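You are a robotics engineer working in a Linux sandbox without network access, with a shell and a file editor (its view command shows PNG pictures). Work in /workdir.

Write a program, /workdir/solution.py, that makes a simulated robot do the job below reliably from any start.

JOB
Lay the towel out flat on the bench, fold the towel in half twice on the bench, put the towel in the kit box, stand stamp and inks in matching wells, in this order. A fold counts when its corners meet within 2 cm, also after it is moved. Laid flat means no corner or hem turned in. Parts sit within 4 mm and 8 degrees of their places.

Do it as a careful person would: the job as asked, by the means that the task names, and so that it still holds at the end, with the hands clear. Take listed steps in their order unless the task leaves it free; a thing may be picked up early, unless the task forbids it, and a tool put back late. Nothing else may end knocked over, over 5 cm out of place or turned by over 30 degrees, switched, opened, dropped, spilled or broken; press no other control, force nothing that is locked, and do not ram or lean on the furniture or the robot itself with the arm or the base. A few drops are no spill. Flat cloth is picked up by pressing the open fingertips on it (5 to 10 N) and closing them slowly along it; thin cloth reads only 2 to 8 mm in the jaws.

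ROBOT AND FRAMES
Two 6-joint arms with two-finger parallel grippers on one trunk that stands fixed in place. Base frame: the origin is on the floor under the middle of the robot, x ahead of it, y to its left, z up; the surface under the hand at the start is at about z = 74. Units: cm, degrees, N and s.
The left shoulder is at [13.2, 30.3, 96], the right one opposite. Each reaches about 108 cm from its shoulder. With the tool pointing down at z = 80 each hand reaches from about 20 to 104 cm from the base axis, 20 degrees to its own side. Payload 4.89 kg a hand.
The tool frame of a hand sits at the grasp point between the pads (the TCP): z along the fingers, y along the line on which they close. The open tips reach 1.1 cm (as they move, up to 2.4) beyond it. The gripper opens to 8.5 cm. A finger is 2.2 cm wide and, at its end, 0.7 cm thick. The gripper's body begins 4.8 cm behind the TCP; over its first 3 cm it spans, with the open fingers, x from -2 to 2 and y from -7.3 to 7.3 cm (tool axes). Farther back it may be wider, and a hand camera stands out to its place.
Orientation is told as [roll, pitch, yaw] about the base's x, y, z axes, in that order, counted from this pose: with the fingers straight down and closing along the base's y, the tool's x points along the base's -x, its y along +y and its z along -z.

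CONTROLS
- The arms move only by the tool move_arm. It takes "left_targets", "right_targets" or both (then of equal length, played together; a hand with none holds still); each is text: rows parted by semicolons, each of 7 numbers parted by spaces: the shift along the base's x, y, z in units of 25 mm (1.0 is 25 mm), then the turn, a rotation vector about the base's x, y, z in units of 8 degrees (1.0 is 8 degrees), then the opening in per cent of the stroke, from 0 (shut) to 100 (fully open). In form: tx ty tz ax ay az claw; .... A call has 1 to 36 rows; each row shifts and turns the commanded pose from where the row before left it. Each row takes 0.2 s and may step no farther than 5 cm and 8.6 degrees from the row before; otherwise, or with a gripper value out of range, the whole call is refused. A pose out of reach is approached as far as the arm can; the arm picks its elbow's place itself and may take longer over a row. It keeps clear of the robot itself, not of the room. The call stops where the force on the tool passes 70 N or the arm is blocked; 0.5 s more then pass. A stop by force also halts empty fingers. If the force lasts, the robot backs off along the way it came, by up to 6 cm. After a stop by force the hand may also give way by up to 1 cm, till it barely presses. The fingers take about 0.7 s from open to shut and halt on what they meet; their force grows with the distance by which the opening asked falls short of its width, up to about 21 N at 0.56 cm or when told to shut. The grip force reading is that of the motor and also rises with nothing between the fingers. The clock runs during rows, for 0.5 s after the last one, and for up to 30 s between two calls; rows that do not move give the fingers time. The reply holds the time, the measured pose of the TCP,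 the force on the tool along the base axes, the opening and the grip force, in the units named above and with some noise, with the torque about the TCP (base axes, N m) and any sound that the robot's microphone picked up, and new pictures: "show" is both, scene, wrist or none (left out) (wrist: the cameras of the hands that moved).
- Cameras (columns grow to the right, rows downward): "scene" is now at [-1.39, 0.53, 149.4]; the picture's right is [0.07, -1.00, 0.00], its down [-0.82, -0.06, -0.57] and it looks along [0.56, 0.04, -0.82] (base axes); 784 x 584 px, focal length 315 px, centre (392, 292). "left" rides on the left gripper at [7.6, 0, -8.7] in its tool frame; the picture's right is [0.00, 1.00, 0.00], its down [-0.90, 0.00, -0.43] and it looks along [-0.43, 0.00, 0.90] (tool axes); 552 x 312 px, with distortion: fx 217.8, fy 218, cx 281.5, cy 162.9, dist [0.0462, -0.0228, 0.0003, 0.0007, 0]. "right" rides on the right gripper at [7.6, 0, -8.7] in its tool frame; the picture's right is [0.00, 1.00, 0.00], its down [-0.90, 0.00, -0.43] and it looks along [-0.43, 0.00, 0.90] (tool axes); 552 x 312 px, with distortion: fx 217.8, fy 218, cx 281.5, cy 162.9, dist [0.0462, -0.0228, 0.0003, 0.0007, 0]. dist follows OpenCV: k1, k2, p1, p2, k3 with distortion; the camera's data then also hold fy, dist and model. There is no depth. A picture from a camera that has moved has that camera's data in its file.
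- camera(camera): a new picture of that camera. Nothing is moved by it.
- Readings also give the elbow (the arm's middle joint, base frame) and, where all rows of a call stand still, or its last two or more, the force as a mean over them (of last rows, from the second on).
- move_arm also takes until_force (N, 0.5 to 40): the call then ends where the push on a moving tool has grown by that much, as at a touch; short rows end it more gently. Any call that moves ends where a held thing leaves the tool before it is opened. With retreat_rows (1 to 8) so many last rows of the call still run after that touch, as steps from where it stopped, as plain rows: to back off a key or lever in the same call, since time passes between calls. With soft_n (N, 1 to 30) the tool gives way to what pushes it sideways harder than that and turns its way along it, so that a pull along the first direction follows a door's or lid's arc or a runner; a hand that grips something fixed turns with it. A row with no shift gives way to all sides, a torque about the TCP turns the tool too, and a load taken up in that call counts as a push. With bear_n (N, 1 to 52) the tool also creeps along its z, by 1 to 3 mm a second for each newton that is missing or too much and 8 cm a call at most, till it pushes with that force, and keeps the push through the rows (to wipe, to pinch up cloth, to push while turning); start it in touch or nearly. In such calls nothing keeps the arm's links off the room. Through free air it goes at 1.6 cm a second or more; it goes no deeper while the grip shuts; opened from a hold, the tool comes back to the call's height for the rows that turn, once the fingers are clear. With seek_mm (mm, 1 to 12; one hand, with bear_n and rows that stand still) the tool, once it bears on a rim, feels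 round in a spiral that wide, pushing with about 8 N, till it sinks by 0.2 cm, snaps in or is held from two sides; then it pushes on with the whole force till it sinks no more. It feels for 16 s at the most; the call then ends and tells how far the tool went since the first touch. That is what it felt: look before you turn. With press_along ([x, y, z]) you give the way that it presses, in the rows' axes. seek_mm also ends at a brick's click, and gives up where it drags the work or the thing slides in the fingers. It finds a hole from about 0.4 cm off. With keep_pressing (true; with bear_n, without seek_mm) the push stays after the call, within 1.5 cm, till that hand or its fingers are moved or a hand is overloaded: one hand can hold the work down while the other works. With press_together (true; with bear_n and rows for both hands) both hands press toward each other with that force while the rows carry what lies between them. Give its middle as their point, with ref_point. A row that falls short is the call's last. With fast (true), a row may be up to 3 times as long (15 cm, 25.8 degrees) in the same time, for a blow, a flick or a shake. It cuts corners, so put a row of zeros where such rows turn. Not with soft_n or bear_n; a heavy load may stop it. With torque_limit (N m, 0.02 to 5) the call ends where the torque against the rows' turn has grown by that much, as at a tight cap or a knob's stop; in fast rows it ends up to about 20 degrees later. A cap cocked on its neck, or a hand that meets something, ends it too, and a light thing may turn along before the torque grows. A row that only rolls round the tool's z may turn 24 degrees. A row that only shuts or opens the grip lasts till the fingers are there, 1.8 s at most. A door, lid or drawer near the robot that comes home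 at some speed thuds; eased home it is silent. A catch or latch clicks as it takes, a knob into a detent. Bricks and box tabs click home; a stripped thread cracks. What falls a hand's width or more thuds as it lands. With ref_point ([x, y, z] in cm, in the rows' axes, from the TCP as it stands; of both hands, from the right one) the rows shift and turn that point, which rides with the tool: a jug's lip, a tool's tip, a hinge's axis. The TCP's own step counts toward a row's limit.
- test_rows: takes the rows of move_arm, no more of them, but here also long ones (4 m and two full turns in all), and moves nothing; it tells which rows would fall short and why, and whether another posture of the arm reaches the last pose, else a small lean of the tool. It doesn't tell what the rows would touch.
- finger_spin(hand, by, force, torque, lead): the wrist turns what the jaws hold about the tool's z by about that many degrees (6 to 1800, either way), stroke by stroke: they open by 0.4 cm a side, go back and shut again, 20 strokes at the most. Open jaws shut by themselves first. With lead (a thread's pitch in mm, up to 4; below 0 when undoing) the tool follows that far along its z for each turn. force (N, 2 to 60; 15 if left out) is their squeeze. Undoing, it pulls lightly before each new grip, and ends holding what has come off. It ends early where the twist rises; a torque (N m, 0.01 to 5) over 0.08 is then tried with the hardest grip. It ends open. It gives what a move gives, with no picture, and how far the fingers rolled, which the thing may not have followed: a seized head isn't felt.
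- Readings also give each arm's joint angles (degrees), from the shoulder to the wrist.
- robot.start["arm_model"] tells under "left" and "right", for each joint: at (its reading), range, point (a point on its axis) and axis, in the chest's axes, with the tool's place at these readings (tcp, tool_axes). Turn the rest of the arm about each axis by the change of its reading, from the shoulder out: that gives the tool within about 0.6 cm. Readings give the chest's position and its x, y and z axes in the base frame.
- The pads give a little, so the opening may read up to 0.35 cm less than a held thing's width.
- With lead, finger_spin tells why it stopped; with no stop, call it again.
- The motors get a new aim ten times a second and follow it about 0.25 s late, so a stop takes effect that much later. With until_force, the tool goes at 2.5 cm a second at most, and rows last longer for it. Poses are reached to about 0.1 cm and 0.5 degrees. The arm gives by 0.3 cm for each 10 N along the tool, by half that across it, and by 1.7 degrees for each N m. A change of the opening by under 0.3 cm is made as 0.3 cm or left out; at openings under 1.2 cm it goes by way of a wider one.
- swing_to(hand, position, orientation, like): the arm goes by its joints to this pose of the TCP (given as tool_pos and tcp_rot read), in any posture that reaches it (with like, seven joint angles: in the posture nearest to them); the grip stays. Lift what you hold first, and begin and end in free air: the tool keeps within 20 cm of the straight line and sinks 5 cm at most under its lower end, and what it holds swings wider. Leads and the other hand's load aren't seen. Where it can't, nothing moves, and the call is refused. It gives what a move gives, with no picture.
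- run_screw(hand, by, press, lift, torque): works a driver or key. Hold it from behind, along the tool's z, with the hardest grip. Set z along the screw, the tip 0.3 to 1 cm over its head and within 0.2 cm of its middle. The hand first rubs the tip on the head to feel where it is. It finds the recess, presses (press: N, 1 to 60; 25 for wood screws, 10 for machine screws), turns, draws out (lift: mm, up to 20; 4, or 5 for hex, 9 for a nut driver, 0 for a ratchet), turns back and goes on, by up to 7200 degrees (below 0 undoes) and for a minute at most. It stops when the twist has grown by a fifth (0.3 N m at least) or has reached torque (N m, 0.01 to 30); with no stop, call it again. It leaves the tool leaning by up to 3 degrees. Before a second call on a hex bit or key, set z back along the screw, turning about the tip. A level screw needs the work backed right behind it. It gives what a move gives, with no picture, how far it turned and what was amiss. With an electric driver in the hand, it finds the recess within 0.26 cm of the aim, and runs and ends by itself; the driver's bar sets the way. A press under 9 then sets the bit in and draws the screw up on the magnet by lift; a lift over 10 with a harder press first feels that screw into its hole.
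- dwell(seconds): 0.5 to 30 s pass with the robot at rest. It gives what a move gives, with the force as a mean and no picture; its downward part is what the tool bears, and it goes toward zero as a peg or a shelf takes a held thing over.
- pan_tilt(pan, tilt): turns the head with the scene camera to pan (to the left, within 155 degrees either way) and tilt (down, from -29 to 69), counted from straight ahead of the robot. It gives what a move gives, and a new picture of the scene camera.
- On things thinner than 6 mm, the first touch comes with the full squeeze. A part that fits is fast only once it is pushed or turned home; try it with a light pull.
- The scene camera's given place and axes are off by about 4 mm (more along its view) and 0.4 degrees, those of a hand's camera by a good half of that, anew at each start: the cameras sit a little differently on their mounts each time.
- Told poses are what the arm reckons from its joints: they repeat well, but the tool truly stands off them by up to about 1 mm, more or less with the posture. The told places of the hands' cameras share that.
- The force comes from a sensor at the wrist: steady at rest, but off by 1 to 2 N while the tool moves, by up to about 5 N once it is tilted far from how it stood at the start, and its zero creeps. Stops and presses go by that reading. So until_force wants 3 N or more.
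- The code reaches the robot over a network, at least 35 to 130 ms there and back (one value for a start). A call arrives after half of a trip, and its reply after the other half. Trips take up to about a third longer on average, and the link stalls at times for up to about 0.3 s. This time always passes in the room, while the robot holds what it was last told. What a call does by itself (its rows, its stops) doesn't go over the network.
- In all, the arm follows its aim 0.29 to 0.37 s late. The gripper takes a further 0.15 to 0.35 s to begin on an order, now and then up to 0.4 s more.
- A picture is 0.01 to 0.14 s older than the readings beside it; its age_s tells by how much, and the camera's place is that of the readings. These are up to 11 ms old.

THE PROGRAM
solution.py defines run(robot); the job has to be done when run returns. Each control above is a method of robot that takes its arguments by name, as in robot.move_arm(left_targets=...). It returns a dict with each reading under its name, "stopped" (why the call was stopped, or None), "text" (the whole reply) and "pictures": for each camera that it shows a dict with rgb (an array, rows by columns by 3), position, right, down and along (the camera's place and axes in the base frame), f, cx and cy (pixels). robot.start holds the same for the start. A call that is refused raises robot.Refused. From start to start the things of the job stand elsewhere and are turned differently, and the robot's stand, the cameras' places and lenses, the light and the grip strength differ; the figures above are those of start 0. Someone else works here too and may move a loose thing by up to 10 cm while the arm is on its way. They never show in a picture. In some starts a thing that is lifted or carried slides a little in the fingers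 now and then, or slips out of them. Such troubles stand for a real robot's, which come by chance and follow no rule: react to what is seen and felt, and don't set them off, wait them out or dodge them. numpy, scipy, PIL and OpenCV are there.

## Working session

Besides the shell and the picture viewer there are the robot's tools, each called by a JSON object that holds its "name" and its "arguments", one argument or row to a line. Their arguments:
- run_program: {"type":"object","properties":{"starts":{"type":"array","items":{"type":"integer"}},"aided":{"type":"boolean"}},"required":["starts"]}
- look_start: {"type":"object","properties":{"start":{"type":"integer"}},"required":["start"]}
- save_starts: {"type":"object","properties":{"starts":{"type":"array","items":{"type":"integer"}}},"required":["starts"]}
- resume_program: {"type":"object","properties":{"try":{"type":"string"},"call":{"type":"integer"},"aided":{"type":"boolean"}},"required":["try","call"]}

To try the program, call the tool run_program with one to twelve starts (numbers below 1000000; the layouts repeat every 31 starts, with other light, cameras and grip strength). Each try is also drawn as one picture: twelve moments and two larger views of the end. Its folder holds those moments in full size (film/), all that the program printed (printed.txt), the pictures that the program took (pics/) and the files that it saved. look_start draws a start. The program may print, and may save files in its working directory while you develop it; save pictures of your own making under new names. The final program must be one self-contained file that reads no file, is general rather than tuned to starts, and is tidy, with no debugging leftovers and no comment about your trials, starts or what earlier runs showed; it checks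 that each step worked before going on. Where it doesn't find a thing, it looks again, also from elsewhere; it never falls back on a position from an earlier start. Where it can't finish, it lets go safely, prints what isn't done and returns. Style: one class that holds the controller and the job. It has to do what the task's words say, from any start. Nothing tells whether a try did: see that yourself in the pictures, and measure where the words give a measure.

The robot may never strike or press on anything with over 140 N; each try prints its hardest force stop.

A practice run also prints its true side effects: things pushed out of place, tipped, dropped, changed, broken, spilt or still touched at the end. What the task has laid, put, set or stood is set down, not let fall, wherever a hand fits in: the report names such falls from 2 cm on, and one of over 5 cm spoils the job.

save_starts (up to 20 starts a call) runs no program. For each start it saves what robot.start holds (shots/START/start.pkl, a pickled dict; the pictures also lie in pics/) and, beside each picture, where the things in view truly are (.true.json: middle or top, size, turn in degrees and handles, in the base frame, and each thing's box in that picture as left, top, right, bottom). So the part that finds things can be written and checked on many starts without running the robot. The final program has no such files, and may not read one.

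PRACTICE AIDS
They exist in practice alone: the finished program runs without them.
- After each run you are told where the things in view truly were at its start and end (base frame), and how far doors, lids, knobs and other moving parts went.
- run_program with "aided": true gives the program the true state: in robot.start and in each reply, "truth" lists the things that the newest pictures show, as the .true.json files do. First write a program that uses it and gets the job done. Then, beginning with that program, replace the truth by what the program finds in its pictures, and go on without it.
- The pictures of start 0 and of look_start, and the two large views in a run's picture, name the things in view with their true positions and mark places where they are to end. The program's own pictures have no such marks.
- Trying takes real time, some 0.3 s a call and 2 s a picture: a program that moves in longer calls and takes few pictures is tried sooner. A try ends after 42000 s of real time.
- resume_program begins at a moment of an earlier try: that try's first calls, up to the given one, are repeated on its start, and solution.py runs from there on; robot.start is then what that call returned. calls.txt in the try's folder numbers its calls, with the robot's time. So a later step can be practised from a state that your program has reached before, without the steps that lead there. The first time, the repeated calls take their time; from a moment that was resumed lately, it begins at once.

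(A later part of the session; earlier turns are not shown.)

{"name": "run_program", "arguments": {
  "starts": [1,3,8,0,16,17,5,11,15],
  "aided": true
}}

```text
start 1: the program ran to its end; ended at 302 s after 134 calls; force stops 0; side effects: none; picture: runs/015_start1/film.png
truly, at the start (base frame, cm): towel middle [75.6, 25.4, 76.8], its own corners [[71.7, 38.5, 74.1], [82.8, 27.7, 74.1], [62.9, 14.8, 74.1], [74.1, 34.4, 78.4]], 15% lying open; bench top [82.3, -29.5, 74.0], turned -90.0 degrees; kit box top [58.8, -21.2, 74.5], turned -90.0 degrees; dot stamp middle [59.9, -47.3, 77.6], turned -177.0 degrees; red ink pot middle [66.5, -47.0, 76.9], turned -87.0 degrees; yellow ink pot middle [53.4, -47.7, 76.9], turned -87.0 degrees; green ink pot middle [46.8, -48.0, 76.9], turned -87.0 degrees; blue ink pot middle [73.1, -46.6, 76.9], turned -87.0 degrees; ink tray middle [59.9, -47.3, 74.5], turned -87.0 degrees; kit box middle [58.8, -24.5, 75.8], turned -90.0 degrees
truly, at the end (base frame, cm): towel middle [56.6, 17.6, 74.1], its own corners [[48.3, -5.8, 74.2], [48.6, 41.5, 74.7], [48.4, 41.2, 74.7], [48.8, -5.3, 75.7]], 51% lying open; bench top [82.3, -29.5, 74.0], turned -90.0 degrees; kit box top [58.5, -21.8, 74.5], turned -89.0 degrees; dot stamp middle [59.9, -47.3, 77.6], turned -177.0 degrees; red ink pot middle [66.5, -47.0, 76.9], turned -87.0 degrees; yellow ink pot middle [53.4, -47.7, 76.9], turned -87.0 degrees; green ink pot middle [46.8, -48.0, 76.9], turned -87.0 degrees; blue ink pot middle [73.1, -46.6, 76.9], turned -87.0 degrees; kit box middle [58.6, -25.1, 75.8], turned -89.0 degrees; ink tray middle [59.9, -47.3, 74.5], turned -87.0 degrees

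start 3: the program ran to its end; ended at 466 s after 175 calls; force stops 0; side effects: none; picture: runs/015_start3/film.png
truly, at the start (base frame, cm): towel middle [79.0, 38.4, 76.7], its own corners [[74.9, 51.4, 74.1], [85.2, 40.2, 74.1], [67.4, 31.9, 74.1], [78.8, 51.9, 77.3]], 17% lying open; bench top [82.3, -19.5, 74.0], turned -90.0 degrees; kit box top [58.8, -11.2, 74.5], turned -90.0 degrees; dot stamp middle [59.2, -36.7, 77.8], turned 178.0 degrees; red ink pot middle [67.3, -35.8, 76.9], turned -55.0 degrees; yellow ink pot middle [53.2, -38.3, 76.9], turned -82.0 degrees; green ink pot middle [46.7, -39.2, 76.9], turned -82.0 degrees; blue ink pot middle [72.8, -35.6, 76.9], turned -82.0 degrees; ink tray middle [59.8, -37.4, 74.5], turned -82.0 degrees; kit box middle [58.8, -14.5, 75.8], turned -90.0 degrees
truly, at the end (base frame, cm): towel middle [63.7, 27.2, 74.2], its own corners [[81.0, 3.4, 74.1], [80.8, 50.6, 74.8], [47.2, 49.2, 75.6], [50.5, 7.5, 74.3]], 98% lying open; kit box top [58.7, -11.4, 74.5], turned -89.0 degrees; dot stamp middle [59.2, -36.7, 77.8], turned 178.0 degrees; red ink pot middle [67.3, -35.8, 76.9], turned -55.0 degrees; yellow ink pot middle [53.2, -38.3, 76.9], turned -82.0 degrees; green ink pot middle [46.7, -39.2, 76.9], turned -82.0 degrees; blue ink pot middle [72.8, -35.6, 76.9], turned -82.0 degrees; kit box middle [58.7, -14.7, 75.8], turned -89.0 degrees

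start 8: the program ran to its end; ended at 483 s after 194 calls; force stops 0; side effects: none; picture: runs/015_start8/film.png
truly, at the start (base frame, cm): towel middle [55.6, 36.4, 76.4], its own corners [[50.2, 48.7, 74.1], [60.9, 37.1, 74.1], [44.8, 27.1, 74.1], [58.8, 45.9, 74.1]], 18% lying open; bench top [67.3, -24.5, 74.0], turned -90.0 degrees; kit box top [43.8, -16.2, 74.5], turned -90.0 degrees; dot stamp middle [48.0, -42.9, 77.6], turned -170.0 degrees; red ink pot middle [54.5, -41.7, 76.9], turned -80.0 degrees; yellow ink pot middle [42.3, -42.9, 76.9], turned -169.0 degrees; green ink pot middle [35.0, -45.2, 76.9], turned -80.0 degrees; blue ink pot middle [61.0, -40.5, 76.9], turned -80.0 degrees; ink tray middle [48.0, -42.9, 74.5], turned -80.0 degrees; kit box middle [43.8, -19.5, 75.8], turned -90.0 degrees
truly, at the end (base frame, cm): towel middle [66.4, 22.5, 74.3], its own corners [[69.6, 52.6, 74.4], [79.5, 8.0, 75.0], [47.6, -0.6, 75.7], [85.2, 25.8, 74.5]], 58% lying open; kit box top [43.8, -16.2, 74.5], turned -90.0 degrees; dot stamp middle [48.0, -42.9, 77.6], turned -170.0 degrees; red ink pot middle [54.5, -41.7, 76.9], turned -80.0 degrees; yellow ink pot middle [42.3, -42.9, 76.9], turned -169.0 degrees; green ink pot middle [35.0, -45.2, 76.9], turned -80.0 degrees; blue ink pot middle [61.0, -40.5, 76.9], turned -80.0 degrees; kit box middle [43.8, -19.5, 75.8], turned -90.0 degrees; ink tray middle [48.0, -42.9, 74.5], turned -80.0 degrees

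start 0: the program ran to its end; ended at 333 s after 159 calls; force stops 0; side effects: none; picture: runs/015_start0/film.png
truly, at the start (base frame, cm): towel middle [58.6, 82.1, 76.2], its own corners [[53.9, 94.4, 74.1], [63.9, 83.2, 74.1], [48.6, 74.0, 74.4], [61.6, 92.4, 74.1]], 18% lying open; bench top [67.3, 15.5, 74.0], turned -90.0 degrees; kit box top [43.8, 23.8, 74.5], turned -90.0 degrees; dot stamp middle [47.8, -0.6, 77.6], turned -175.0 degrees; red ink pot middle [54.4, -0.1, 76.9], turned -85.0 degrees; yellow ink pot middle [41.2, -1.1, 76.9], turned -85.0 degrees; green ink pot middle [34.6, -1.6, 76.9], turned -85.0 degrees; blue ink pot middle [60.9, 0.5, 76.9], turned -85.0 degrees; ink tray middle [47.8, -0.6, 74.5], turned -85.0 degrees; kit box middle [43.8, 20.5, 75.8], turned -90.0 degrees
truly, at the end (base frame, cm): towel middle [73.5, 2.2, 74.2], its own corners [[66.0, -22.2, 74.5], [64.4, 25.2, 75.1], [64.5, 25.9, 75.3], [66.9, -20.7, 75.3]], 51% lying open; bench top [67.3, 15.5, 74.0], turned -90.0 degrees; kit box top [43.8, 23.8, 74.5], turned -90.0 degrees; dot stamp middle [47.8, -0.6, 77.6], turned -175.0 degrees; red ink pot middle [54.4, -0.1, 76.9], turned -85.0 degrees; yellow ink pot middle [41.2, -1.1, 76.9], turned -85.0 degrees; green ink pot middle [34.6, -1.6, 76.9], turned -85.0 degrees; blue ink pot middle [60.9, 0.5, 76.9], turned -85.0 degrees; yellow t-shirt middle [62.0, -42.5, 76.2], its own corners (two of the hem, then the upper outer ends) [[56.9, -44.8, 74.3], [62.4, -41.9, 74.2], [65.2, -48.7, 74.1], [57.6, -31.0, 74.1]], the middle of its top edge [66.5, -39.0, 74.2], 22% lying open

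start 16: the program ran to its end; ended at 437 s after 200 calls; force stops 0; side effects: none; picture: runs/015_start16/film.png
truly, at the start (base frame, cm): towel middle [68.4, 85.1, 77.0], its own corners [[62.0, 96.3, 74.1], [74.4, 87.3, 74.1], [59.4, 74.8, 74.1], [69.8, 95.5, 79.1]], 14% lying open; bench top [72.3, 20.5, 74.0], turned -90.0 degrees; kit box top [48.8, 28.8, 74.5], turned -90.0 degrees; dot stamp middle [53.6, 0.7, 77.6], turned 176.0 degrees; red ink pot middle [60.2, 0.2, 76.9], turned -94.0 degrees; yellow ink pot middle [47.0, 1.2, 76.9], turned -94.0 degrees; green ink pot middle [40.4, 1.6, 76.9], turned -94.0 degrees; blue ink pot middle [66.8, -0.2, 76.9], turned -94.0 degrees; ink tray middle [53.6, 0.7, 74.5], turned -94.0 degrees; kit box middle [48.8, 25.5, 75.8], turned -90.0 degrees
truly, at the end (base frame, cm): towel middle [88.8, 3.6, 74.2], its own corners [[72.3, -17.8, 75.4], [74.7, 24.9, 75.2], [102.4, 27.3, 74.1], [98.8, -17.5, 74.1]], 91% lying open; bench top [72.3, 20.5, 74.0], turned -90.0 degrees; kit box top [48.8, 28.8, 74.5], turned -90.0 degrees; dot stamp middle [53.6, 0.7, 77.6], turned 176.0 degrees; red ink pot middle [60.2, 0.2, 76.9], turned -94.0 degrees; yellow ink pot middle [47.0, 1.2, 76.9], turned -94.0 degrees; green ink pot middle [40.4, 1.6, 76.9], turned -94.0 degrees; blue ink pot middle [66.8, -0.2, 76.9], turned -94.0 degrees; yellow t-shirt middle [67.0, -37.5, 76.2], its own corners (two of the hem, then the upper outer ends) [[61.9, -39.8, 74.3], [67.4, -36.9, 74.2], [70.2, -43.7, 74.1], [62.6, -26.0, 74.1]], the middle of its top edge [71.5, -34.0, 74.2], 22% lying open; kit box middle [48.8, 25.5, 75.8], turned -90.0 degrees; ink tray middle [53.6, 0.7, 74.5], turned -94.0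 degrees

start 17: the program ran to its end; ended at 511 s after 239 calls; force stops 0; side effects: none; picture: runs/015_start17/film.png
truly, at the start (base frame, cm): towel middle [94.3, 36.6, 76.5], its own corners [[89.0, 48.9, 74.2], [100.1, 38.1, 74.1], [84.3, 32.8, 74.1], [95.1, 47.9, 77.5]], 19% lying open; bench top [102.3, -19.5, 74.0], turned -90.0 degrees; kit box top [78.8, -11.2, 74.5], turned -90.0 degrees; dot stamp middle [82.3, -36.9, 77.6], turned 173.0 degrees; red ink pot middle [88.9, -37.7, 76.9], turned -97.0 degrees; yellow ink pot middle [75.8, -36.0, 76.9], turned -97.0 degrees; green ink pot middle [69.3, -35.2, 76.9], turned -97.0 degrees; blue ink pot middle [95.2, -37.4, 76.9], turned -163.0 degrees; ink tray middle [82.3, -36.9, 74.5], turned -97.0 degrees; kit box middle [78.8, -14.5, 75.8], turned -90.0 degrees
truly, at the end (base frame, cm): towel middle [75.5, 27.2, 74.2], its own corners [[97.2, 47.0, 74.4], [86.5, 1.0, 75.0], [58.6, 14.4, 75.3], [63.6, 53.5, 74.1]], 92% lying open; bench top [102.3, -19.5, 74.0], turned -90.0 degrees; kit box top [78.8, -11.2, 74.5], turned -90.0 degrees; blue ink pot middle [95.2, -37.4, 76.9], turned -163.0 degrees; kit box middle [78.8, -14.5, 75.8], turned -90.0 degrees

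start 5: the program ran to its end; ended at 515 s after 248 calls; force stops 0; side effects: none; picture: runs/015_start5/film.png
truly, at the start (base frame, cm): towel middle [82.5, 28.4, 76.5], its own corners [[81.6, 41.9, 74.1], [87.7, 27.5, 74.1], [71.2, 27.6, 74.1], [88.0, 37.8, 74.1]], 20% lying open; bench top [97.3, -34.5, 74.0], turned -90.0 degrees; kit box top [73.8, -26.2, 74.5], turned -90.0 degrees; dot stamp middle [73.4, -54.0, 77.6], turned 179.0 degrees; red ink pot middle [78.7, -53.9, 76.9], turned -12.0 degrees; yellow ink pot middle [66.8, -53.9, 76.9], turned -91.0 degrees; green ink pot middle [60.2, -53.7, 76.9], turned -91.0 degrees; blue ink pot middle [86.6, -54.3, 76.9], turned -91.0 degrees; kit box middle [73.8, -29.5, 75.8], turned -90.0 degrees; ink tray middle [73.4, -54.0, 74.5], turned -91.0 degrees
truly, at the end (base frame, cm): towel middle [80.9, 19.5, 74.2], its own corners [[72.3, 46.9, 75.3], [76.6, 6.9, 74.5], [88.4, -8.6, 74.3], [104.4, 35.5, 74.8]], 91% lying open; bench top [97.3, -34.5, 74.0], turned -90.0 degrees; kit box top [73.8, -26.2, 74.5], turned -90.0 degrees; kit box middle [73.8, -29.5, 75.8], turned -90.0 degrees

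start 11: the program ran to its end; ended at 403 s after 177 calls; force stops 0; side effects: none; picture: runs/015_start11/film.png
truly, at the start (base frame, cm): towel middle [51.0, 49.5, 76.4], its own corners [[47.1, 62.4, 74.2], [57.1, 50.6, 74.1], [39.1, 42.3, 74.1], [48.7, 59.0, 77.1]], 17% lying open; bench top [62.3, -9.5, 74.0], turned -90.0 degrees; kit box top [38.8, -1.2, 74.5], turned -90.0 degrees; dot stamp middle [43.6, -28.6, 77.6], turned 178.0 degrees; red ink pot middle [50.6, -30.0, 76.9], turned -94.0 degrees; yellow ink pot middle [37.0, -28.3, 76.9], turned -92.0 degrees; green ink pot middle [30.4, -28.1, 76.9], turned -92.0 degrees; blue ink pot middle [56.8, -29.2, 76.9], turned -92.0 degrees; ink tray middle [43.6, -28.6, 74.5], turned -92.0 degrees; kit box middle [38.8, -4.5, 75.8], turned -90.0 degrees
truly, at the end (base frame, cm): towel middle [68.2, 9.8, 74.4], its own corners [[59.0, -11.8, 74.1], [60.9, 33.0, 74.1], [61.4, 34.0, 75.1], [60.4, -12.5, 75.7]], 48% lying open; bench top [62.3, -9.5, 74.0], turned -90.0 degrees; kit box top [38.8, -1.2, 74.5], turned -90.0 degrees; dot stamp middle [43.6, -28.6, 77.6], turned 178.0 degrees; red ink pot middle [50.6, -30.0, 76.9], turned -94.0 degrees; yellow ink pot middle [37.0, -28.3, 76.9], turned -92.0 degrees; green ink pot middle [30.4, -28.1, 76.9], turned -92.0 degrees; blue ink pot middle [56.8, -29.2, 76.9], turned -92.0 degrees; ink tray middle [43.6, -28.6, 74.5], turned -92.0 degrees; yellow t-shirt middle [57.0, -67.5, 76.2], its own corners (two of the hem, then the upper outer ends) [[51.9, -69.8, 74.3], [57.4, -66.9, 74.2], [60.2, -73.7, 74.1], [52.6, -56.0, 74.1]], the middle of its top edge [61.5, -64.0, 74.2], 22% lying open; kit box middle [38.8, -4.5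, 75.8], turned -90.0 degrees

start 15: the program ran to its end; ended at 282 s after 127 calls; force stops 0; side effects: none; picture: runs/015_start15/film.png
truly, at the start (base frame, cm): towel middle [83.3, 38.6, 76.4], its own corners [[79.0, 51.1, 74.1], [89.6, 38.7, 74.1], [69.8, 28.1, 74.1], [82.5, 49.4, 75.8]], 16% lying open; bench top [97.3, -24.5, 74.0], turned -90.0 degrees; kit box top [73.8, -16.2, 74.5], turned -90.0 degrees; dot stamp middle [74.3, -44.1, 77.6], turned -176.0 degrees; red ink pot middle [80.9, -43.7, 76.9], turned -86.0 degrees; yellow ink pot middle [67.7, -44.6, 76.9], turned -86.0 degrees; green ink pot middle [61.1, -45.1, 76.9], turned -86.0 degrees; blue ink pot middle [87.5, -43.2, 76.9], turned -86.0 degrees; ink tray middle [74.3, -44.1, 74.5], turned -86.0 degrees; kit box middle [73.8, -19.5, 75.8], turned -90.0 degrees
truly, at the end (base frame, cm): towel middle [67.0, 23.1, 74.2], its own corners [[59.7, 46.8, 74.5], [59.2, -0.2, 74.8], [56.5, 0.6, 74.8], [60.4, 47.4, 74.7]], 51% lying open; bench top [97.3, -24.5, 74.0], turned -90.0 degrees; kit box top [73.8, -16.2, 74.5], turned -90.0 degrees; dot stamp middle [74.3, -44.1, 77.6], turned -176.0 degrees; red ink pot middle [80.9, -43.7, 76.9], turned -86.0 degrees; yellow ink pot middle [67.7, -44.6, 76.9], turned -86.0 degrees; green ink pot middle [61.1, -45.1, 76.9], turned -86.0 degrees; blue ink pot middle [87.5, -43.2, 76.9], turned -86.0 degrees; ink tray middle [74.3, -44.1, 74.5], turned -86.0 degrees; kit box middle [73.8, -19.5, 75.8], turned -90.0 degrees
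```

```bash
cd /workdir; cat > dev/sum.sh <<'E'
#!/bin/bash
# sum.sh run [starts]
r=$1; shift; for d in $( [ $# -gt 0 ] && for s in "$@"; do echo runs/${r}_start$s; done || ls -d runs/${r}_start*); do echo "== $d"; grep -E '^>>|Error' $d/log.txt | sed -E 's/^>> //; s/SEEN ([0-9]+) area [0-9]+ true ([0-9.]+).*/@\1:\2/; s/ lean [0-4] sw 0//g' | grep -vE 'done [0-9]' | grep -vE "${SKIP:-XXX}" | cut -c1-130 | tr -s ' ' | sed 's/\[ /[/g; s/ \]/]/g' | awk '/^@/{printf "%s ",$0; next}{print}'; done
E
chmod +x dev/sum.sh; SKIP='^pinch' dev/sum.sh 015
```

```text
== runs/015_start0
site [84. 1.] 0.0 variant 0
@11:0.18 @29:0.44 spread FAILED at 39 a pinch missed the cloth
@45:0.43 @63:0.57 spread FAILED at 66 the towel is not where it was
@72:0.57 @88:0.96 open 89 near 23 [0. 0. 2.5 0.9] [47.2 30.2 42.7 33.1] 76.6 0.96
ironed near 95 near 23 [0. 0. 1.7 1.1] [47. 31.5 45.4 33.6] 75.8 0.97
ironed far 101 near 23 [0. 0. 0.8 1.1] [47.4 34. 46. 33.4] 75.2 0.99
@105:0.99 @123:0.95 open 124 near 01 [0.5 1.3 0. 0.] [46.2 30. 47.1 34.] 75.8 0.95
ironed near 130 near 01 [0.4 1.3 0. 0.] [46.8 30.5 47.1 34.6] 75.8 0.96
@134:0.96 flat? False
folded 146 near 01 [0.5 1.2 1.8 1.] [46.7 1.6 45.9 2.1] 75.9 0.5
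@148:0.5 ironed 154 near 01 [0.4 1. 1.2 1.2] [47.4 0.7 46.7 1.7] 75.3 0.51
@159:0.51 == runs/015_start1
site [68. 20.] 0.0 variant 0
@11:0.15 @23:0.36 @41:0.4 @58:0.93 open 59 near 23 [0.9 0. 1.2 1.3] [47.3 33.5 42.8 32.8] 76.0 0.93
ironed near 65 near 23 [0.9 0. 0.4 1.3] [47.3 34.4 45.1 33.] 75.4 0.99
ironed far 71 near 23 [0.3 0.1 0.3 1.3] [47.7 34.9 45.3 33.2] 75.4 1.0
@75:1.0 @91:1.0 open 92 near 01 [0.1 1. 0.3 0.] [45.6 33.4 47. 33.9] 75.1 1.0
ironed near 98 near 01 [0.2 0.9 0.3 0.] [47.1 34.4 46.5 34.1] 75.2 0.99
ironed far 104 near 01 [0.2 0.9 0.2 0.] [46.8 34.5 47.3 34.4] 75.0 1.0
@109:1.0 flat? True
folded 121 near 01 [0.1 0.7 0.6 1.6] [46.8 0.5 44.6 2.2] 75.7 0.5
@123:0.5 ironed 129 near 01 [0.1 0.6 0.6 1.6] [47.3 0.4 46.5 0.7] 75.7 0.51
@134:0.51 == runs/015_start11
site [79. 7.] 0.0 variant 0
@11:0.17 @27:0.46 spread FAILED at 36 stopped in row 19 (right hand): the held thing left the tool; the commanded pose is now th
@43:0.19 @58:0.39 @77:0.55 @93:0.51 @109:0.86 open 110 near 01 [2.3 0. 0. 0.] [42.9 33.4 45.9 24.9] 77.1 0.86
ironed near 116 near 01 [0.2 0. 0. 0.] [45.6 33.3 46.1 25.3] 77.1 0.89
ironed far 122 near 01 [0.6 0. 0. 0.] [46. 34. 47.3 28.2] 75.7 0.88
@127:0.88 spread FAILED at 130 the towel is not where it was
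@134:0.88 open 135 near 01 [0.6 0. 0. 0.] [46. 34. 47.3 28.2] 75.7 0.88
ironed near 141 near 01 [0.1 0. 0. 0.] [46.1 33.9 47.5 29.8] 75.8 0.93
ironed far 147 near 01 [0. 0. 0. 0.] [45.5 34. 47.3 32.4] 75.8 0.95
@152:0.95 flat? False
folded 164 near 01 [0.1 0. 1.6 1.4] [46.4 1.3 43.2 3.4] 78.0 0.48
@166:0.48 ironed 172 near 01 [0. 0. 1. 1.6] [44.8 1.1 46.5 1.6] 77.8 0.48
@177:0.48 == runs/015_start15
site [78. 24.] 0.0 variant 0
@11:0.16 draw_out FAILED at 19 a pinch missed the cloth
@23:0.17 @35:0.35 @51:0.97 open 52 near 01 [0.6 0.8 0.1 0.] [45.3 33.7 47.3 33.7] 75.5 0.97
ironed near 58 near 01 [0. 0.4 0.1 0.] [47.2 34.3 47.1 34.5] 74.8 1.0
ironed far 64 near 01 [0. 0.4 0.3 0.] [46.9 34.2 47.3 34.5] 74.8 0.99
@71:0.99 @87:0.99 open 88 near 23 [0. 0.4 1.3 0.9] [47.3 33.6 44. 33.7] 75.4 0.99
ironed near 94 near 23 [0. 0.4 0.9 0.9] [47.1 34.3 46.2 34.] 75.0 1.0
@99:1.0 flat? True
folded 111 near 23 [0.8 1.2 0.9 0.9] [45.6 3.6 45.9 0.9] 75.8 0.52
@116:0.52 ironed 122 near 23 [0.4 0.7 0.7 0.6] [47. 2.8 47. 0.9] 75.8 0.51
@127:0.51 == runs/015_start16
site [89. 3.] 0.0 variant 0
@15:0.14 @31:0.34 @49:0.55 @65:0.51 spread FAILED at 75 a pinch missed the cloth
@81:0.51 @97:0.94 open 98 near 23 [0. 0. 0.4 1.5] [46.6 32.5 43.9 32.] 75.9 0.94
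ironed near 104 near 23 [0. 0. 0.3 2.] [47.1 34.1 45.5 33.] 76.1 1.0
@108:1.0 @124:0.92 open 125 near 01 [1.9 1.2 0. 1.] [43.5 30. 44.9 28.1] 76.1 0.92
ironed near 131 near 01 [0.9 1.2 0. 1.] [46.1 30.1 44.9 29.6] 76.0 0.93
ironed far 137 near 01 [0.9 1.2 0. 0.4] [46.1 30. 44.8 28.3] 75.8 0.92
@139:0.92 @155:0.85 @171:0.89 open 172 near 23 [0. 0. 0.5 0.8] [45.8 29.9 45.1 27.] 75.8 0.89
ironed near 178 near 23 [0. 0. 0.2 0.2] [45.8 28.4 46.4 27.6] 75.7 0.91
ironed far 184 near 23 [0. 0. 0.2 0.2] [45.9 28.2 46.1 27.5] 75.7 0.9
@186:0.9 == runs/015_start17
site [83. 29.] -5.0 variant 0
@11:0.19 @25:0.34 spread FAILED at 35 a pinch missed the cloth
@41:0.34 @62:0.55 @78:0.85 open 79 near 23 [1.1 0. 0. 1.] [44.9 24.5 37.4 32.1] 77.0 0.85
ironed near 85 near 23 [1.2 0. 1.1 0.3] [44.8 25.3 38.1 33.4] 76.6 0.87
ironed far 91 near 23 [0.3 0. 1.1 0.3] [45.4 25.1 38.1 34.3] 76.5 0.87
@96:0.87 far unreachable
@115:0.87 open 116 near 23 [0.4 0.2 1.4 0.] [46.7 30.2 39.1 34.1] 77.1 0.87
ironed near 122 near 23 [0.4 0.6 2.7 0.1] [47.4 32.6 40.6 34.5] 76.8 0.94
ironed far 127 near 23 [0.5 0.8 2.8 0.1] [47.3 32.8 41.3 34.4] 76.9 0.94
@134:0.94 far unreachable
@153:0.91 open 154 near 23 [0.6 0.7 0.2 0.] [47. 30.9 40.1 33.1] 76.7 0.91
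ironed near 160 near 23 [0.6 0.9 1. 0.] [47.1 30.9 38.8 33.9] 76.4 0.91
ironed far 165 near 23 [0.3 0.9 1.1 0.] [47.3 30.7 38.8 34.] 76.5 0.91
@172:0.91 far unreachable
spread FAILED at 175 the towel is not where it was
@184:0.91 open 185 near 23 [0.3 0.9 1.1 0.] [47.3 30.7 38.8 34.] 76.5 0.91
ironed near 191 near 23 [0.3 0.8 0.9 0.] [46.6 31. 39.3 34.2] 76.2 0.91
ironed far 196 near 23 [0.3 0.8 0.9 0.] [46.7 31. 39.3 34.2] 76.2 0.91
@203:0.91 far unreachable
spread FAILED at 206 the towel is not where it was
@215:0.91 open 216 near 23 [0.3 0.8 0.9 0.] [46.7 31. 39.3 34.2] 76.2 0.91
ironed near 222 near 23 [0.3 0.9 0.5 0.] [46.9 31. 39.9 34.1] 75.8 0.92
ironed far 227 near 23 [0.3 0.9 1.2 0.] [47.2 31. 39.4 34.2] 76.5 0.92
@234:0.92 far unreachable
spread FAILED at 237 the towel is not where it was
== runs/015_start3
site [64. 29.] 0.0 variant 0
@11:0.17 @23:0.38 @41:0.57 @59:0.38 @79:0.3 spread FAILED at 89 stopped in row 16 (left hand): the held thing left the tool; the commanded pose is now the
@97:0.17 @109:0.41 @127:0.73 @143:0.98 open 144 near 01 [1.2 0.3 0. 0.] [45.8 34.3 43.6 31.3] 75.3 0.98
ironed near 150 near 01 [0.8 0. 0. 0.] [47.1 34.4 43.2 32.2] 75.2 0.99
ironed far 156 near 01 [0.8 0. 0. 0.] [47.1 34.5 43.8 32.] 75.0 0.99
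@161:0.99 == runs/015_start5
site [78. 15.] 0.0 variant 0
@11:0.2 @23:0.35 @42:0.84 open 43 near 01 [1.4 0.4 1.8 0.9] [42.9 15.7 45.4 33.4] 76.0 0.84
ironed near 49 near 01 [1.3 0.4 1.7 0.9] [42.6 16.1 45.4 33.6] 76.2 0.86
ironed far 54 near 01 [1.2 0.4 1.7 0.7] [42.8 16.2 46.8 34.] 76.1 0.88
@61:0.88 far unreachable
spread FAILED at 64 the towel is not where it was
@73:0.88 open 74 near 01 [1.2 0.4 1.7 0.7] [42.8 16.2 46.8 34.] 76.1 0.88
ironed near 80 near 01 [1.2 0.4 1.6 0.7] [42.6 16.5 46.8 34.2] 76.2 0.88
ironed far 85 near 01 [1.2 0.4 0.3 0.6] [42.8 16.9 47.3 34.1] 76.2 0.88
@92:0.88 far unreachable
spread FAILED at 95 the towel is not where it was
@104:0.88 open 105 near 01 [1.2 0.4 0.3 0.6] [42.8 16.9 47.3 34.1] 76.2 0.88
ironed near 111 near 01 [1.2 0.4 0.3 0.7] [41.8 17.2 46.5 34.] 76.1 0.88
ironed far 116 near 01 [1.2 0.4 0.3 0.7] [42.1 17.3 47.3 34.] 76.2 0.89
@123:0.89 far unreachable
spread FAILED at 126 the towel is not where it was
@135:0.89 open 136 near 01 [1.2 0.4 0.3 0.7] [42.1 17.3 47.3 34.] 76.2 0.89
ironed near 142 near 01 [1.2 0.4 0.3 0.7] [41.3 18.3 47.2 34.] 76.3 0.9
ironed far 147 near 01 [1.2 0.4 0.3 0.7] [41.2 18.4 47.3 34.1] 76.3 0.9
@154:0.9 far unreachable
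spread FAILED at 157 the towel is not where it was
@166:0.9 open 167 near 01 [1.2 0.4 0.3 0.7] [41.2 18.4 47.3 34.1] 76.3 0.9
ironed near 173 near 01 [1.2 0.4 0.2 0.7] [41.2 18.4 47.2 34.] 76.3 0.91
ironed far 178 near 01 [1.2 0.4 0.3 0.7] [41.2 18.4 47.2 33.9] 76.3 0.9
@185:0.9 far unreachable
spread FAILED at 188 the towel is not where it was
@197:0.9 open 198 near 01 [1.2 0.4 0.3 0.7] [41.2 18.4 47.2 33.9] 76.3 0.9
ironed near 204 near 01 [1.2 0.4 0.2 0.7] [40.8 18.6 47.3 34.1] 76.3 0.9
ironed far 209 near 01 [1. 0.4 0.3 0.7] [41. 18.6 47.3 34.] 76.3 0.9
@216:0.9 far unreachable
spread FAILED at 219 the towel is not where it was
@228:0.9 open 229 near 01 [1. 0.4 0.3 0.7] [41. 18.6 47.3 34.] 76.3 0.9
ironed near 235 near 01 [1.2 0.4 0.2 0.7] [40.2 19.5 46.9 34.1] 76.2 0.91
ironed far 236 near 01 [1.2 0.4 0.2 0.7] [40.2 19.5 46.9 34.1] 76.2 0.91
@243:0.91 far unreachable
spread FAILED at 246 the towel is not where it was
== runs/015_start8
site [74. 20.] -20.0 variant 0
@11:0.18 @25:0.36 @44:0.29 @65:0.39 @86:0.4 @106:0.57 @127:0.97 open 128 near 23 [0. 1.1 0.8 0.5] [46.4 32.6 44.9 34.3] 75.7 0.97
ironed near 134 near 23 [0. 1.1 0. 0.2] [45.4 33.7 47.1 34.3] 75.2 0.98
ironed far 140 near 23 [0. 0.8 0. 0.2] [46.6 34.4 47.1 34.3] 74.9 0.99
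@147:0.99 spread FAILED at 158 the towel slipped from a hand
@165:0.18 @180:0.4 
```

```bash
cd /workdir && rm -f tmp/a.png; f(){ ls runs/015_start$1/v*.png | sed -n "$2"; }; python3 dev/mont.py tmp/a.png 8 0.66 $(f 3 1,8p) $(f 8 1,6p) $(f 1 2,3p) $(f 11 '2p;4,7p;11p') $(f 5 2,3p) $(f 16 '2,4p;8p;10,11p') $(f 0 '2p;8p') $(f 17 '2p;4,5p;7p') $(f 15 '3p;7,9p'); for s in 3 8; do grep '>> pinch' runs/015_start$s/log.txt | cut -c10- | sed 's/ lean 2 sw 0//g' | tr -s ' '; done; echo; grep -h -B3 -E 'FAILED.*(missed|left the|slipped)' <(grep -h '>>' runs/015_start*/log.txt | grep -E 'pinch|FAILED') | grep -B1 FAILED | grep '>> pinch' | cut -c10- | sed 's/ lean 2 sw 0//g' | tr -s ' '
```

```text
17 l w 0.25 c2 [ 0.2 -0. -0.1]
31 l w 0.25 c2 [ 0.1 -0.3 1.3] r w 0.25 c0 [ 1.4 2.2 -1.2]
49 l w 0.17 c1 [0. 0. 0.6] r w 0.31 c0 [-1. 4.2 -1.3]
67 l w 0.17 c2 [ 0. -0.3 1. ] r w 0.31 c0 [ 0.3 -2.6 -1. ]
88 l w 0.11 c2 [ 1.4 0.5 -0.3] r w 0.17 c0 [0. 0. 0.1]
103 l w 0.2 c2 [ 1.3 -0. -0.8]
117 l w 0.2 c2 [1.3 1.3 0.3] r w 0.28 c3 [-0.8 -1.1 -1.1]
135 l w 0.25 c1 [ 0.1 -1.1 1.7] r w 0.2 c0 [ 0. -0.2 0. ]
169 l w 0.17 c2 [ 0. -0.3 -0. ] r w 0.25 c3 [-0.6 -2.1 -0.9]
17 l w 0.17 c0 [ 0. -0. 0.3]
33 l w 0.07 c0 [2.1 1.3 0.1] r w 0.14 c2 [0. 1.2 0.6]
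52 l w 0.24 c0 [ 0. -0.4 0.2] r w 0.27 c1 [ 0. -3.7 -0.6]
73 l w 0.2 c0 [ 0. -1.3 1.3] r w 0.24 c1 [-3.4 2.9 -1.3]
94 l w 0.2 c0 [ 0.1 -1.1 1.3] r w 0.2 c2 [ 0.1 -0.5 1.8]
114 l w 0.24 c3 [ 0. -1. 1.3] r w 0.27 c2 [ 0.1 -0.4 1.4]
155 l w 0.14 c0 [ 0. -0.2 0.1] r w 0.2 c1 [0. 0.4 0.8]
171 l w 0.17 c0 [ 0. -0.1 1.1] lean 8 sw 0
188 l w 0.17 c0 [-0. 0.6 0.9] r w 0.17 c2 [ 0.1 -0.3 1.9]

37 l w 0.0 c2 [ 2.8 0.7 -1.3] r w 0.23 c0 [ 0.8 1.7 -1.4]
35 l w 0.15 c0 [0. 0.9 1.3] r w 0.15 c2 [-0. 0.1 0. ]
17 l w 0.0 c2 [ 2.5 0.3 -1. ]
73 l w 0.0 c2 [-0.3 -0. -0.1] r w 0.19 c3 [-0.8 -3.3 1.7]
33 l w 0.0 c0 [ 2.7 0.4 -1.2] r w 0.16 c2 [ 0.1 -0.7 1.7]
88 l w 0.11 c2 [ 1.4 0.5 -0.3] r w 0.17 c0 [0. 0. 0.1]
155 l w 0.14 c0 [ 0. -0.2 0.1] r w 0.2 c1 [0. 0.4 0.8]
```

View /workdir/tmp/a.png

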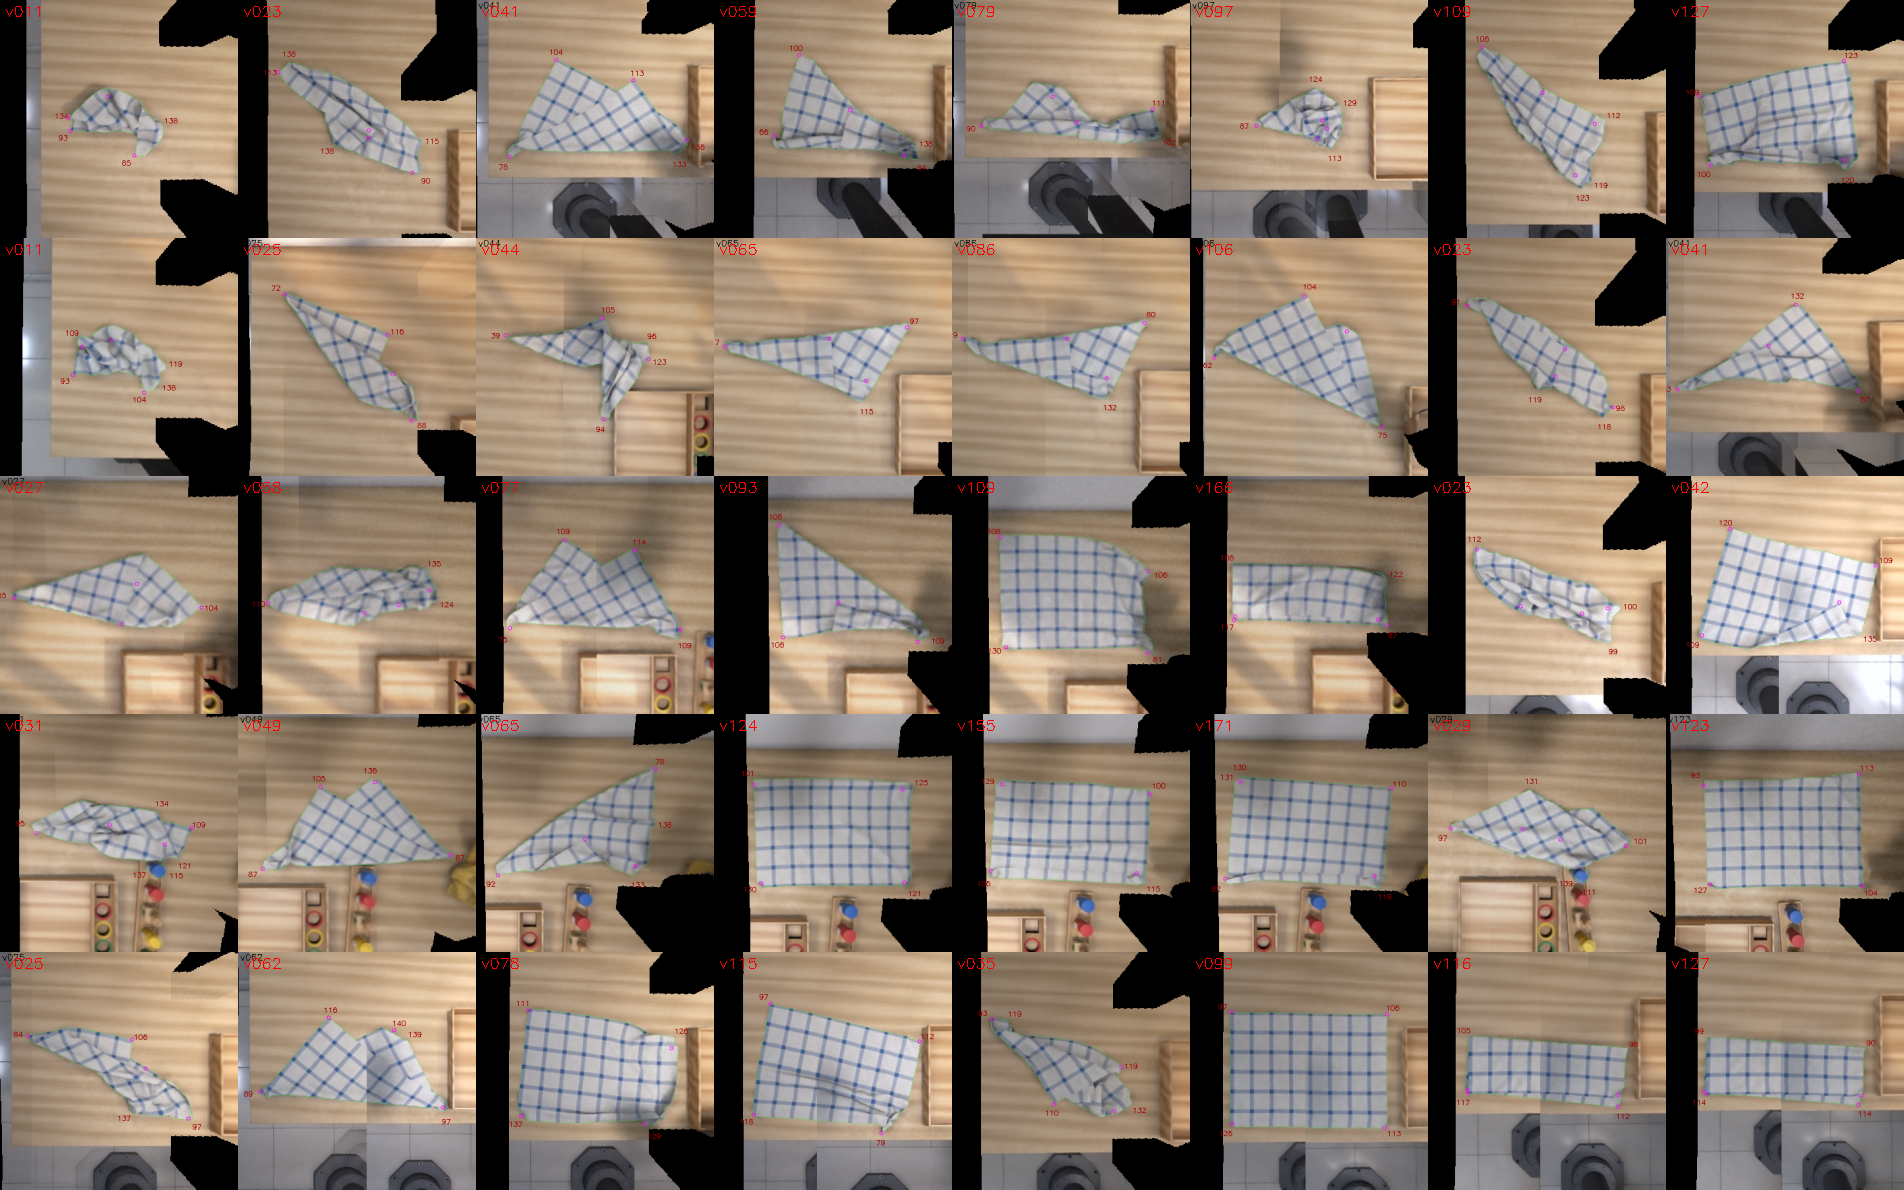

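```bash
cd /workdir && cat > dev/t8.py <<'E'
import sys,glob; sys.path.insert(0,'dev')
from t5 import *; import core
from types import SimpleNamespace
rows=[]
for run in sys.argv[1:]:
    R={r[0]:r for r in recs(run)}; lines=open(run+'/log.txt').read().split('\n')
    for li,l in enumerate(lines):
        if not l.startswith('>> pinch') or 'FAIL' in l: continue
        n=int(l.split()[2]); nxt=[x for x in lines[li+1:] if x.startswith('>>')][:1]
        for h in core.HANDS:
            if f' {h[0]} w ' not in l: continue
            J=lambda k:core.KitJob(SimpleNamespace(start=R[k][2]))
            p0,p1,p2=J(n-2).pose(h),J(n-1).pose(h),J(n).pose(h); out=core.KitJob.unit((p0-p1)[:2]); side=core.KitJob.leftward(out)
            K0,K2=(np.array(R[k][3]['towel']['own_corners']) for k in(n-2,n)); w0=R[n-2][2][h+'_grip_width']
            Kp=np.array(R[n-5][3]['towel']['own_corners'])
            i=np.linalg.norm(K0[:,:2]-p0[:2]-out,axis=1).argmin(); d=K0[i,:2]-p0[:2]
            if np.linalg.norm(d)>3: continue
            w=R[n][2][h+'_grip_width']; lost=w>0 and bool(nxt) and 'FAILED' in nxt[0] and 'missed' not in nxt[0] and any(R[k][2][h+'_grip_width']<0.06 for k in range(n+1,n+5) if k in R)
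            rows.append([d@out+w0/2,w0/2-d@out,d@side,Kp[i,2]-74.1,p0[2]-74,p1[2]-74,np.hypot(*p0[4:6]),w,K2[i,2]-p2[2],(K2[i,:2]-p2[:2])@out,i,lost,int(run.split('start')[1])])
A=np.array(rows); np.set_printoptions(precision=2)
print(len(A),'bite outer_gap lateral tipz ztouch zend lean w dz dout corner lost start')
bad=(A[:,7]<0.06)|(A[:,11]>0); print(A[bad])
for c,name,bins in((0,'bite',[-2,1.5,2,2.4,2.7,3,3.4,7]),(3,'tipz',[-1,.15,.6,4]),(6,'lean',[0,5,20,60]),(10,'corner',[-.5,.5,1.5,2.5,3.5])):
    print(name,*[f'<{b}: {int(bad[m].sum())}/{m.sum()} dz{np.median(A[m,8]):.1f};' for a,b in zip(bins,bins[1:]) for m in[(A[:,c]>=a)&(A[:,c]<b)] if m.any()])
E
python3 dev/t8.py runs/013_start* runs/015_start*
```

```text
234 bite outer_gap lateral tipz ztouch zend lean w dz dout corner lost start
[[ 3.09  0.64  0.22  0.   -0.02  0.15  2.12  0.13 -0.92  1.54  0.    1.    0.  ]
 [ 3.11  0.67  0.1   0.    0.55  0.7  29.87  0.   -1.54  2.72  0.    0.   16.  ]
 [ 2.95  0.83  0.27  0.    0.47  0.62 26.57  0.   -1.47  2.83  0.    0.   16.  ]
 [ 3.01  0.67  0.19  0.    0.6   0.74 32.97  0.   -1.6   2.6   0.    0.   16.  ]
 [ 3.7   0.62 -0.15  0.3   0.05  0.32  2.1   0.   -1.21  3.02  2.    0.   16.  ]
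 [ 3.16  0.55  0.59  0.    0.33  0.49 18.52  0.   -1.48  2.92  2.    0.   16.  ]
 [ 2.92  0.79 -0.1   0.    0.32  0.42 17.6   0.16 -0.74  0.36  0.    1.   16.  ]
 [ 3.04  0.73 -0.26  0.    0.56  0.72 31.96  0.   -1.5   2.44  0.    0.   17.  ]
 [ 3.16  0.56 -0.32  1.2   0.02  0.15  2.1   0.   -0.97  2.29  2.    0.   17.  ]
 [ 3.11  0.58 -0.76  1.    0.33  0.47 16.3   0.   -0.13  0.3   2.    0.   17.  ]
 [ 2.5   1.22  0.52  0.5   2.16  2.41 54.3   0.   -3.22  2.78  2.    0.   17.  ]
 [ 2.96  0.71 -0.17  0.2   0.01  0.12  1.8   0.11  0.15 -0.    0.    1.    3.  ]
 [ 2.17  1.5   0.6   2.1   0.12  0.24  1.9   0.   -0.12  0.15  2.    0.    3.  ]
 [ 3.17  0.5   0.77  0.2   0.11  0.21  1.9   0.   -1.26  2.85  2.    0.    0.  ]
 [ 3.01  0.71  0.15  0.1   0.08  0.24  1.8   0.15  0.05 -0.03  2.    1.   11.  ]
 [ 3.74  0.63 -0.44  0.   -0.03  0.24  2.2   0.   -0.98  2.55  2.    0.   15.  ]
 [ 3.18  0.5   0.01  0.4   0.1   0.22  2.1   0.   -0.1  -0.26  2.    0.   16.  ]
 [ 3.01  0.68  0.13  0.4   0.11  0.22  2.    0.   -1.21  2.74  0.    0.   17.  ]
 [ 2.93  0.79 -0.11  0.8   0.11  0.24  2.11  0.11 -0.32  1.46  2.    1.    3.  ]
 [ 3.14  0.53 -0.24  0.    0.02  0.15  1.91  0.14  0.13  0.04  0.    1.    8.  ]]
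bite <1.5: 0/23 dz-0.1; <2: 0/14 dz0.3; <2.4: 1/16 dz0.8; <2.7: 1/22 dz1.0; <3: 4/52 dz0.8; <3.4: 12/73 dz0.1; <7: 2/34 dz0.5;
tipz <0.15: 10/107 dz-0.1; <0.6: 6/45 dz0.3; <4: 4/82 dz1.3;
lean <5: 12/189 dz0.7; <20: 3/26 dz-0.2; <60: 5/19 dz-0.5;
corner <0.5: 9/70 dz0.3; <1.5: 0/38 dz0.4; <2.5: 11/83 dz0.6; <3.5: 0/43 dz0.3;
```

```bash
cd /workdir && python3 - <<'E'
import sys; sys.path.insert(0,'dev'); from ed import *
method('40_towel_see.py','runs_with_weave','''
    def runs_with_weave(self, shape, start, end):
        """Near 1 if the stripes beside a line follow it all the way, as by an uncovered hem."""
        line, aside = np.linspace(start, end, 24)[3:-3], self.leftward(self.unit(end - start))
        weave = self.read(shape.grid, shape.weave, [line + 2.5 * aside, line - 2.5 * aside])
        agreement = weave * np.exp(-4j * np.radians(self.heading(end - start)))
        return float((agreement.real / (abs(weave) + 0.03 * abs(weave).max() + 1e-30)).mean(axis=1).max())
''')
E
dev/build.sh; python3 dev/t7.py tmp/sh15.pkl runs/015_start*
cat > tmp/x.py <<'E'
import sys; sys.path.insert(0,'dev')
from vis import *; import core
from types import SimpleNamespace
from itertools import combinations
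np.set_printoptions(precision=1,suppress=True)
for f in('13','15'):
  D=pickle.load(open(f'tmp/sh{f}.pkl','rb'))
  for k,(run,n,st,ctx,sh,T) in enumerate(D):
    j=core.KitJob(SimpleNamespace(start=st)); K=np.array(T['own_corners'])
    if f=='15' and run[-2:] in('17','t5') and n in(96,134,61):
        vars(j).update(pickle.load(open(sorted(glob.glob(run+'/ctx*'))[0],'rb')))
        for h,t in j.corners_of(sh)['far'].items():
            g=j.plan_grip(h,t); print(n,h,t.point,round(j.gap(t.point,j.arms[h].base),1),g and g.pose,j.clearance(t.point))
    if not 0.52<T['lies_open']<0.6: continue
    tips=j.tips_of(sh); o=[]
    for a,b in combinations(tips,2):
        sp=j.gap(a.point,b.point)
        if not 40<sp<49 or a.blunt+b.blunt>1.7: continue
        lab=''.join(str(np.linalg.norm(K[:,:2]-t.point,axis=1).argmin()) if np.linalg.norm(K[:,:2]-t.point,axis=1).min()<4.5 else 'x' for t in(a,b))
        o.append(f'{lab} b{a.blunt+b.blunt:.1f} w{j.runs_with_weave(sh,a.point,b.point):.1f}')
    print(f,run[-2:],n,'->',D[min(k+1,len(D)-1)][5]['lies_open'],' | '.join(o))
E
python3 tmp/x.py
```

```text
13 t8 46 -> 0.49 10 b0.0 w0.1 | 32 b0.2 w0.3
13 t8 165 -> 0.95 01 b0.7 w-0.2 | 32 b0.3 w0.6 | 10 b1.7 w-0.3
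13 t8 264 -> 0.56 
13 t8 285 -> 0.54 01 b0.8 w0.4 | 32 b1.1 w0.0
13 t8 306 -> 0.75 x1 b0.7 w-0.0 | 20 b1.1 w0.4
13 t0 47 -> 0.56 x1 b0.0 w0.0 | 32 b0.5 w0.5
13 t0 67 -> 0.16 01 b0.2 w0.1 | 32 b0.5 w0.1
13 t0 117 -> 0.97 01 b1.2 w-0.2 | 32 b0.4 w0.6
13 t3 186 -> 0.34 01 b0.9 w0.1 | x2 b1.5 w0.2
13 t3 216 -> 0.56 01 b1.3 w0.4
13 t3 234 -> 0.45 01 b0.8 w-0.2 | 32 b0.9 w0.1
13 16 47 -> 0.97 32 b0.1 w0.1
13 16 141 -> 0.54 01 b0.4 w0.3 | 32 b0.7 w0.1
13 16 157 -> 0.54 32 b0.9 w0.2
13 16 166 -> 0.92 32 b0.8 w0.2 | 32 b0.8 w0.0
13 17 44 -> 0.92 10 b1.4 w0.2 | 10 b1.3 w0.1 | 32 b0.3 w-0.1
13 17 264 -> 0.72 23 b0.8 w0.3 | 3x b1.0 w0.4
13 17 309 -> 0.56 xx b1.5 w0.5 | x3 b0.8 w0.4 | x3 b1.5 w0.3 | 2x b0.7 w-0.3 | 23 b0.0 w-0.3
13 17 329 -> 0.56 
15 t0 63 -> 0.57 01 b0.2 w-0.1 | 32 b0.6 w0.1
15 t0 72 -> 0.96 01 b0.4 w-0.1 | 32 b0.5 w0.2
15 11 77 -> 0.51 01 b0.2 w-0.1 | 32 b0.3 w0.4
15 16 49 -> 0.51 01 b0.1 w0.7 | 32 b1.0 w0.1
15 17 62 -> 0.85 23 b0.4 w0.2 | x0 b1.6 w0.3 | 10 b1.4 w0.2 | 10 b1.5 w0.1
96 left [98.9 45.6] 93.0 [ 98.6  44.4  74.  -54.7   4.1  -9.3] 46.5309407535472
96 right [88.8  0.7] 93.2 None 1.2041115760803223
134 left [100.   47.3] 94.2 [ 99.7  45.9  74.  -55.3   7.5 -14.3] 48.34256720788592
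134 right [90.6  0.5] 94.7 None 0.9770755767822266
15 t3 41 -> 0.38 x1 b0.9 w0.0 | 01 b0.5 w-0.0 | 32 b0.5 w0.2
61 left [94.6 30.6] 89.3 [ 93.7  30.1  74.  -60.7  -1.7  -1. ] 46.044927201657366
61 right [ 77.3 -30.5] 72.2 None -11.169967651367188
15 t8 106 -> 0.97 23 b0.0 w0.2
```

```bash
cd /workdir && cat > tmp/x.py <<'E'
import sys; sys.path.insert(0,'dev')
from vis import *; import core
from types import SimpleNamespace
ims=[]
for f,want in(('13',['t8 46','16 141','17 44','t3 234']),('15',['11 77','16 49','t3 41','17 62'])):
  for k,(run,n,st,ctx,sh,T) in enumerate(pickle.load(open(f'tmp/sh{f}.pkl','rb'))):
    if f'{run[-2:]} {n}' not in want: continue
    j=core.KitJob(SimpleNamespace(start=st)); im=cv2.resize(cv2.imread(f'{run}/v{n:03d}.png'),None,fx=1.3,fy=1.3,interpolation=cv2.INTER_CUBIC)
    px=lambda p:tuple(int(round(v*1.3)) for v in (359-(np.asarray(p)[:2]-(sh.centre-36))/0.2)[::-1])
    for p in j.grid_around(sh.centre,33,3,0).points[...,:2].reshape(-1,2):
        if cv2.pointPolygonTest(np.float32(sh.outline),tuple(p),True)>1:
            a=np.degrees(np.angle(j.read(sh.grid,sh.weave,p)))/4
            for t in(0,90): cv2.line(im,px(p-j.toward(a+t)),px(p+j.toward(a+t)),(0,0,255),1,cv2.LINE_AA)
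    for i,c in enumerate(T['own_corners']): cv2.putText(im,str(i),px(c),0,.7,(0,0,0),2)
    L=[l for l in open(run+'/log.txt') if l.startswith('>> pinch') and int(l.split()[2])>n][0].split(); cv2.putText(im,f'{f} {run[-2:]} {n} '+' '.join(x for x in L if x[0]=='c'),(5,90),0,.6,(0,0,0),2)
    ims.append(im[70:370])
mont(ims,'tmp/a.png',4)
E
rm -f tmp/a.png; python3 tmp/x.py
```

```text
(no output)
```

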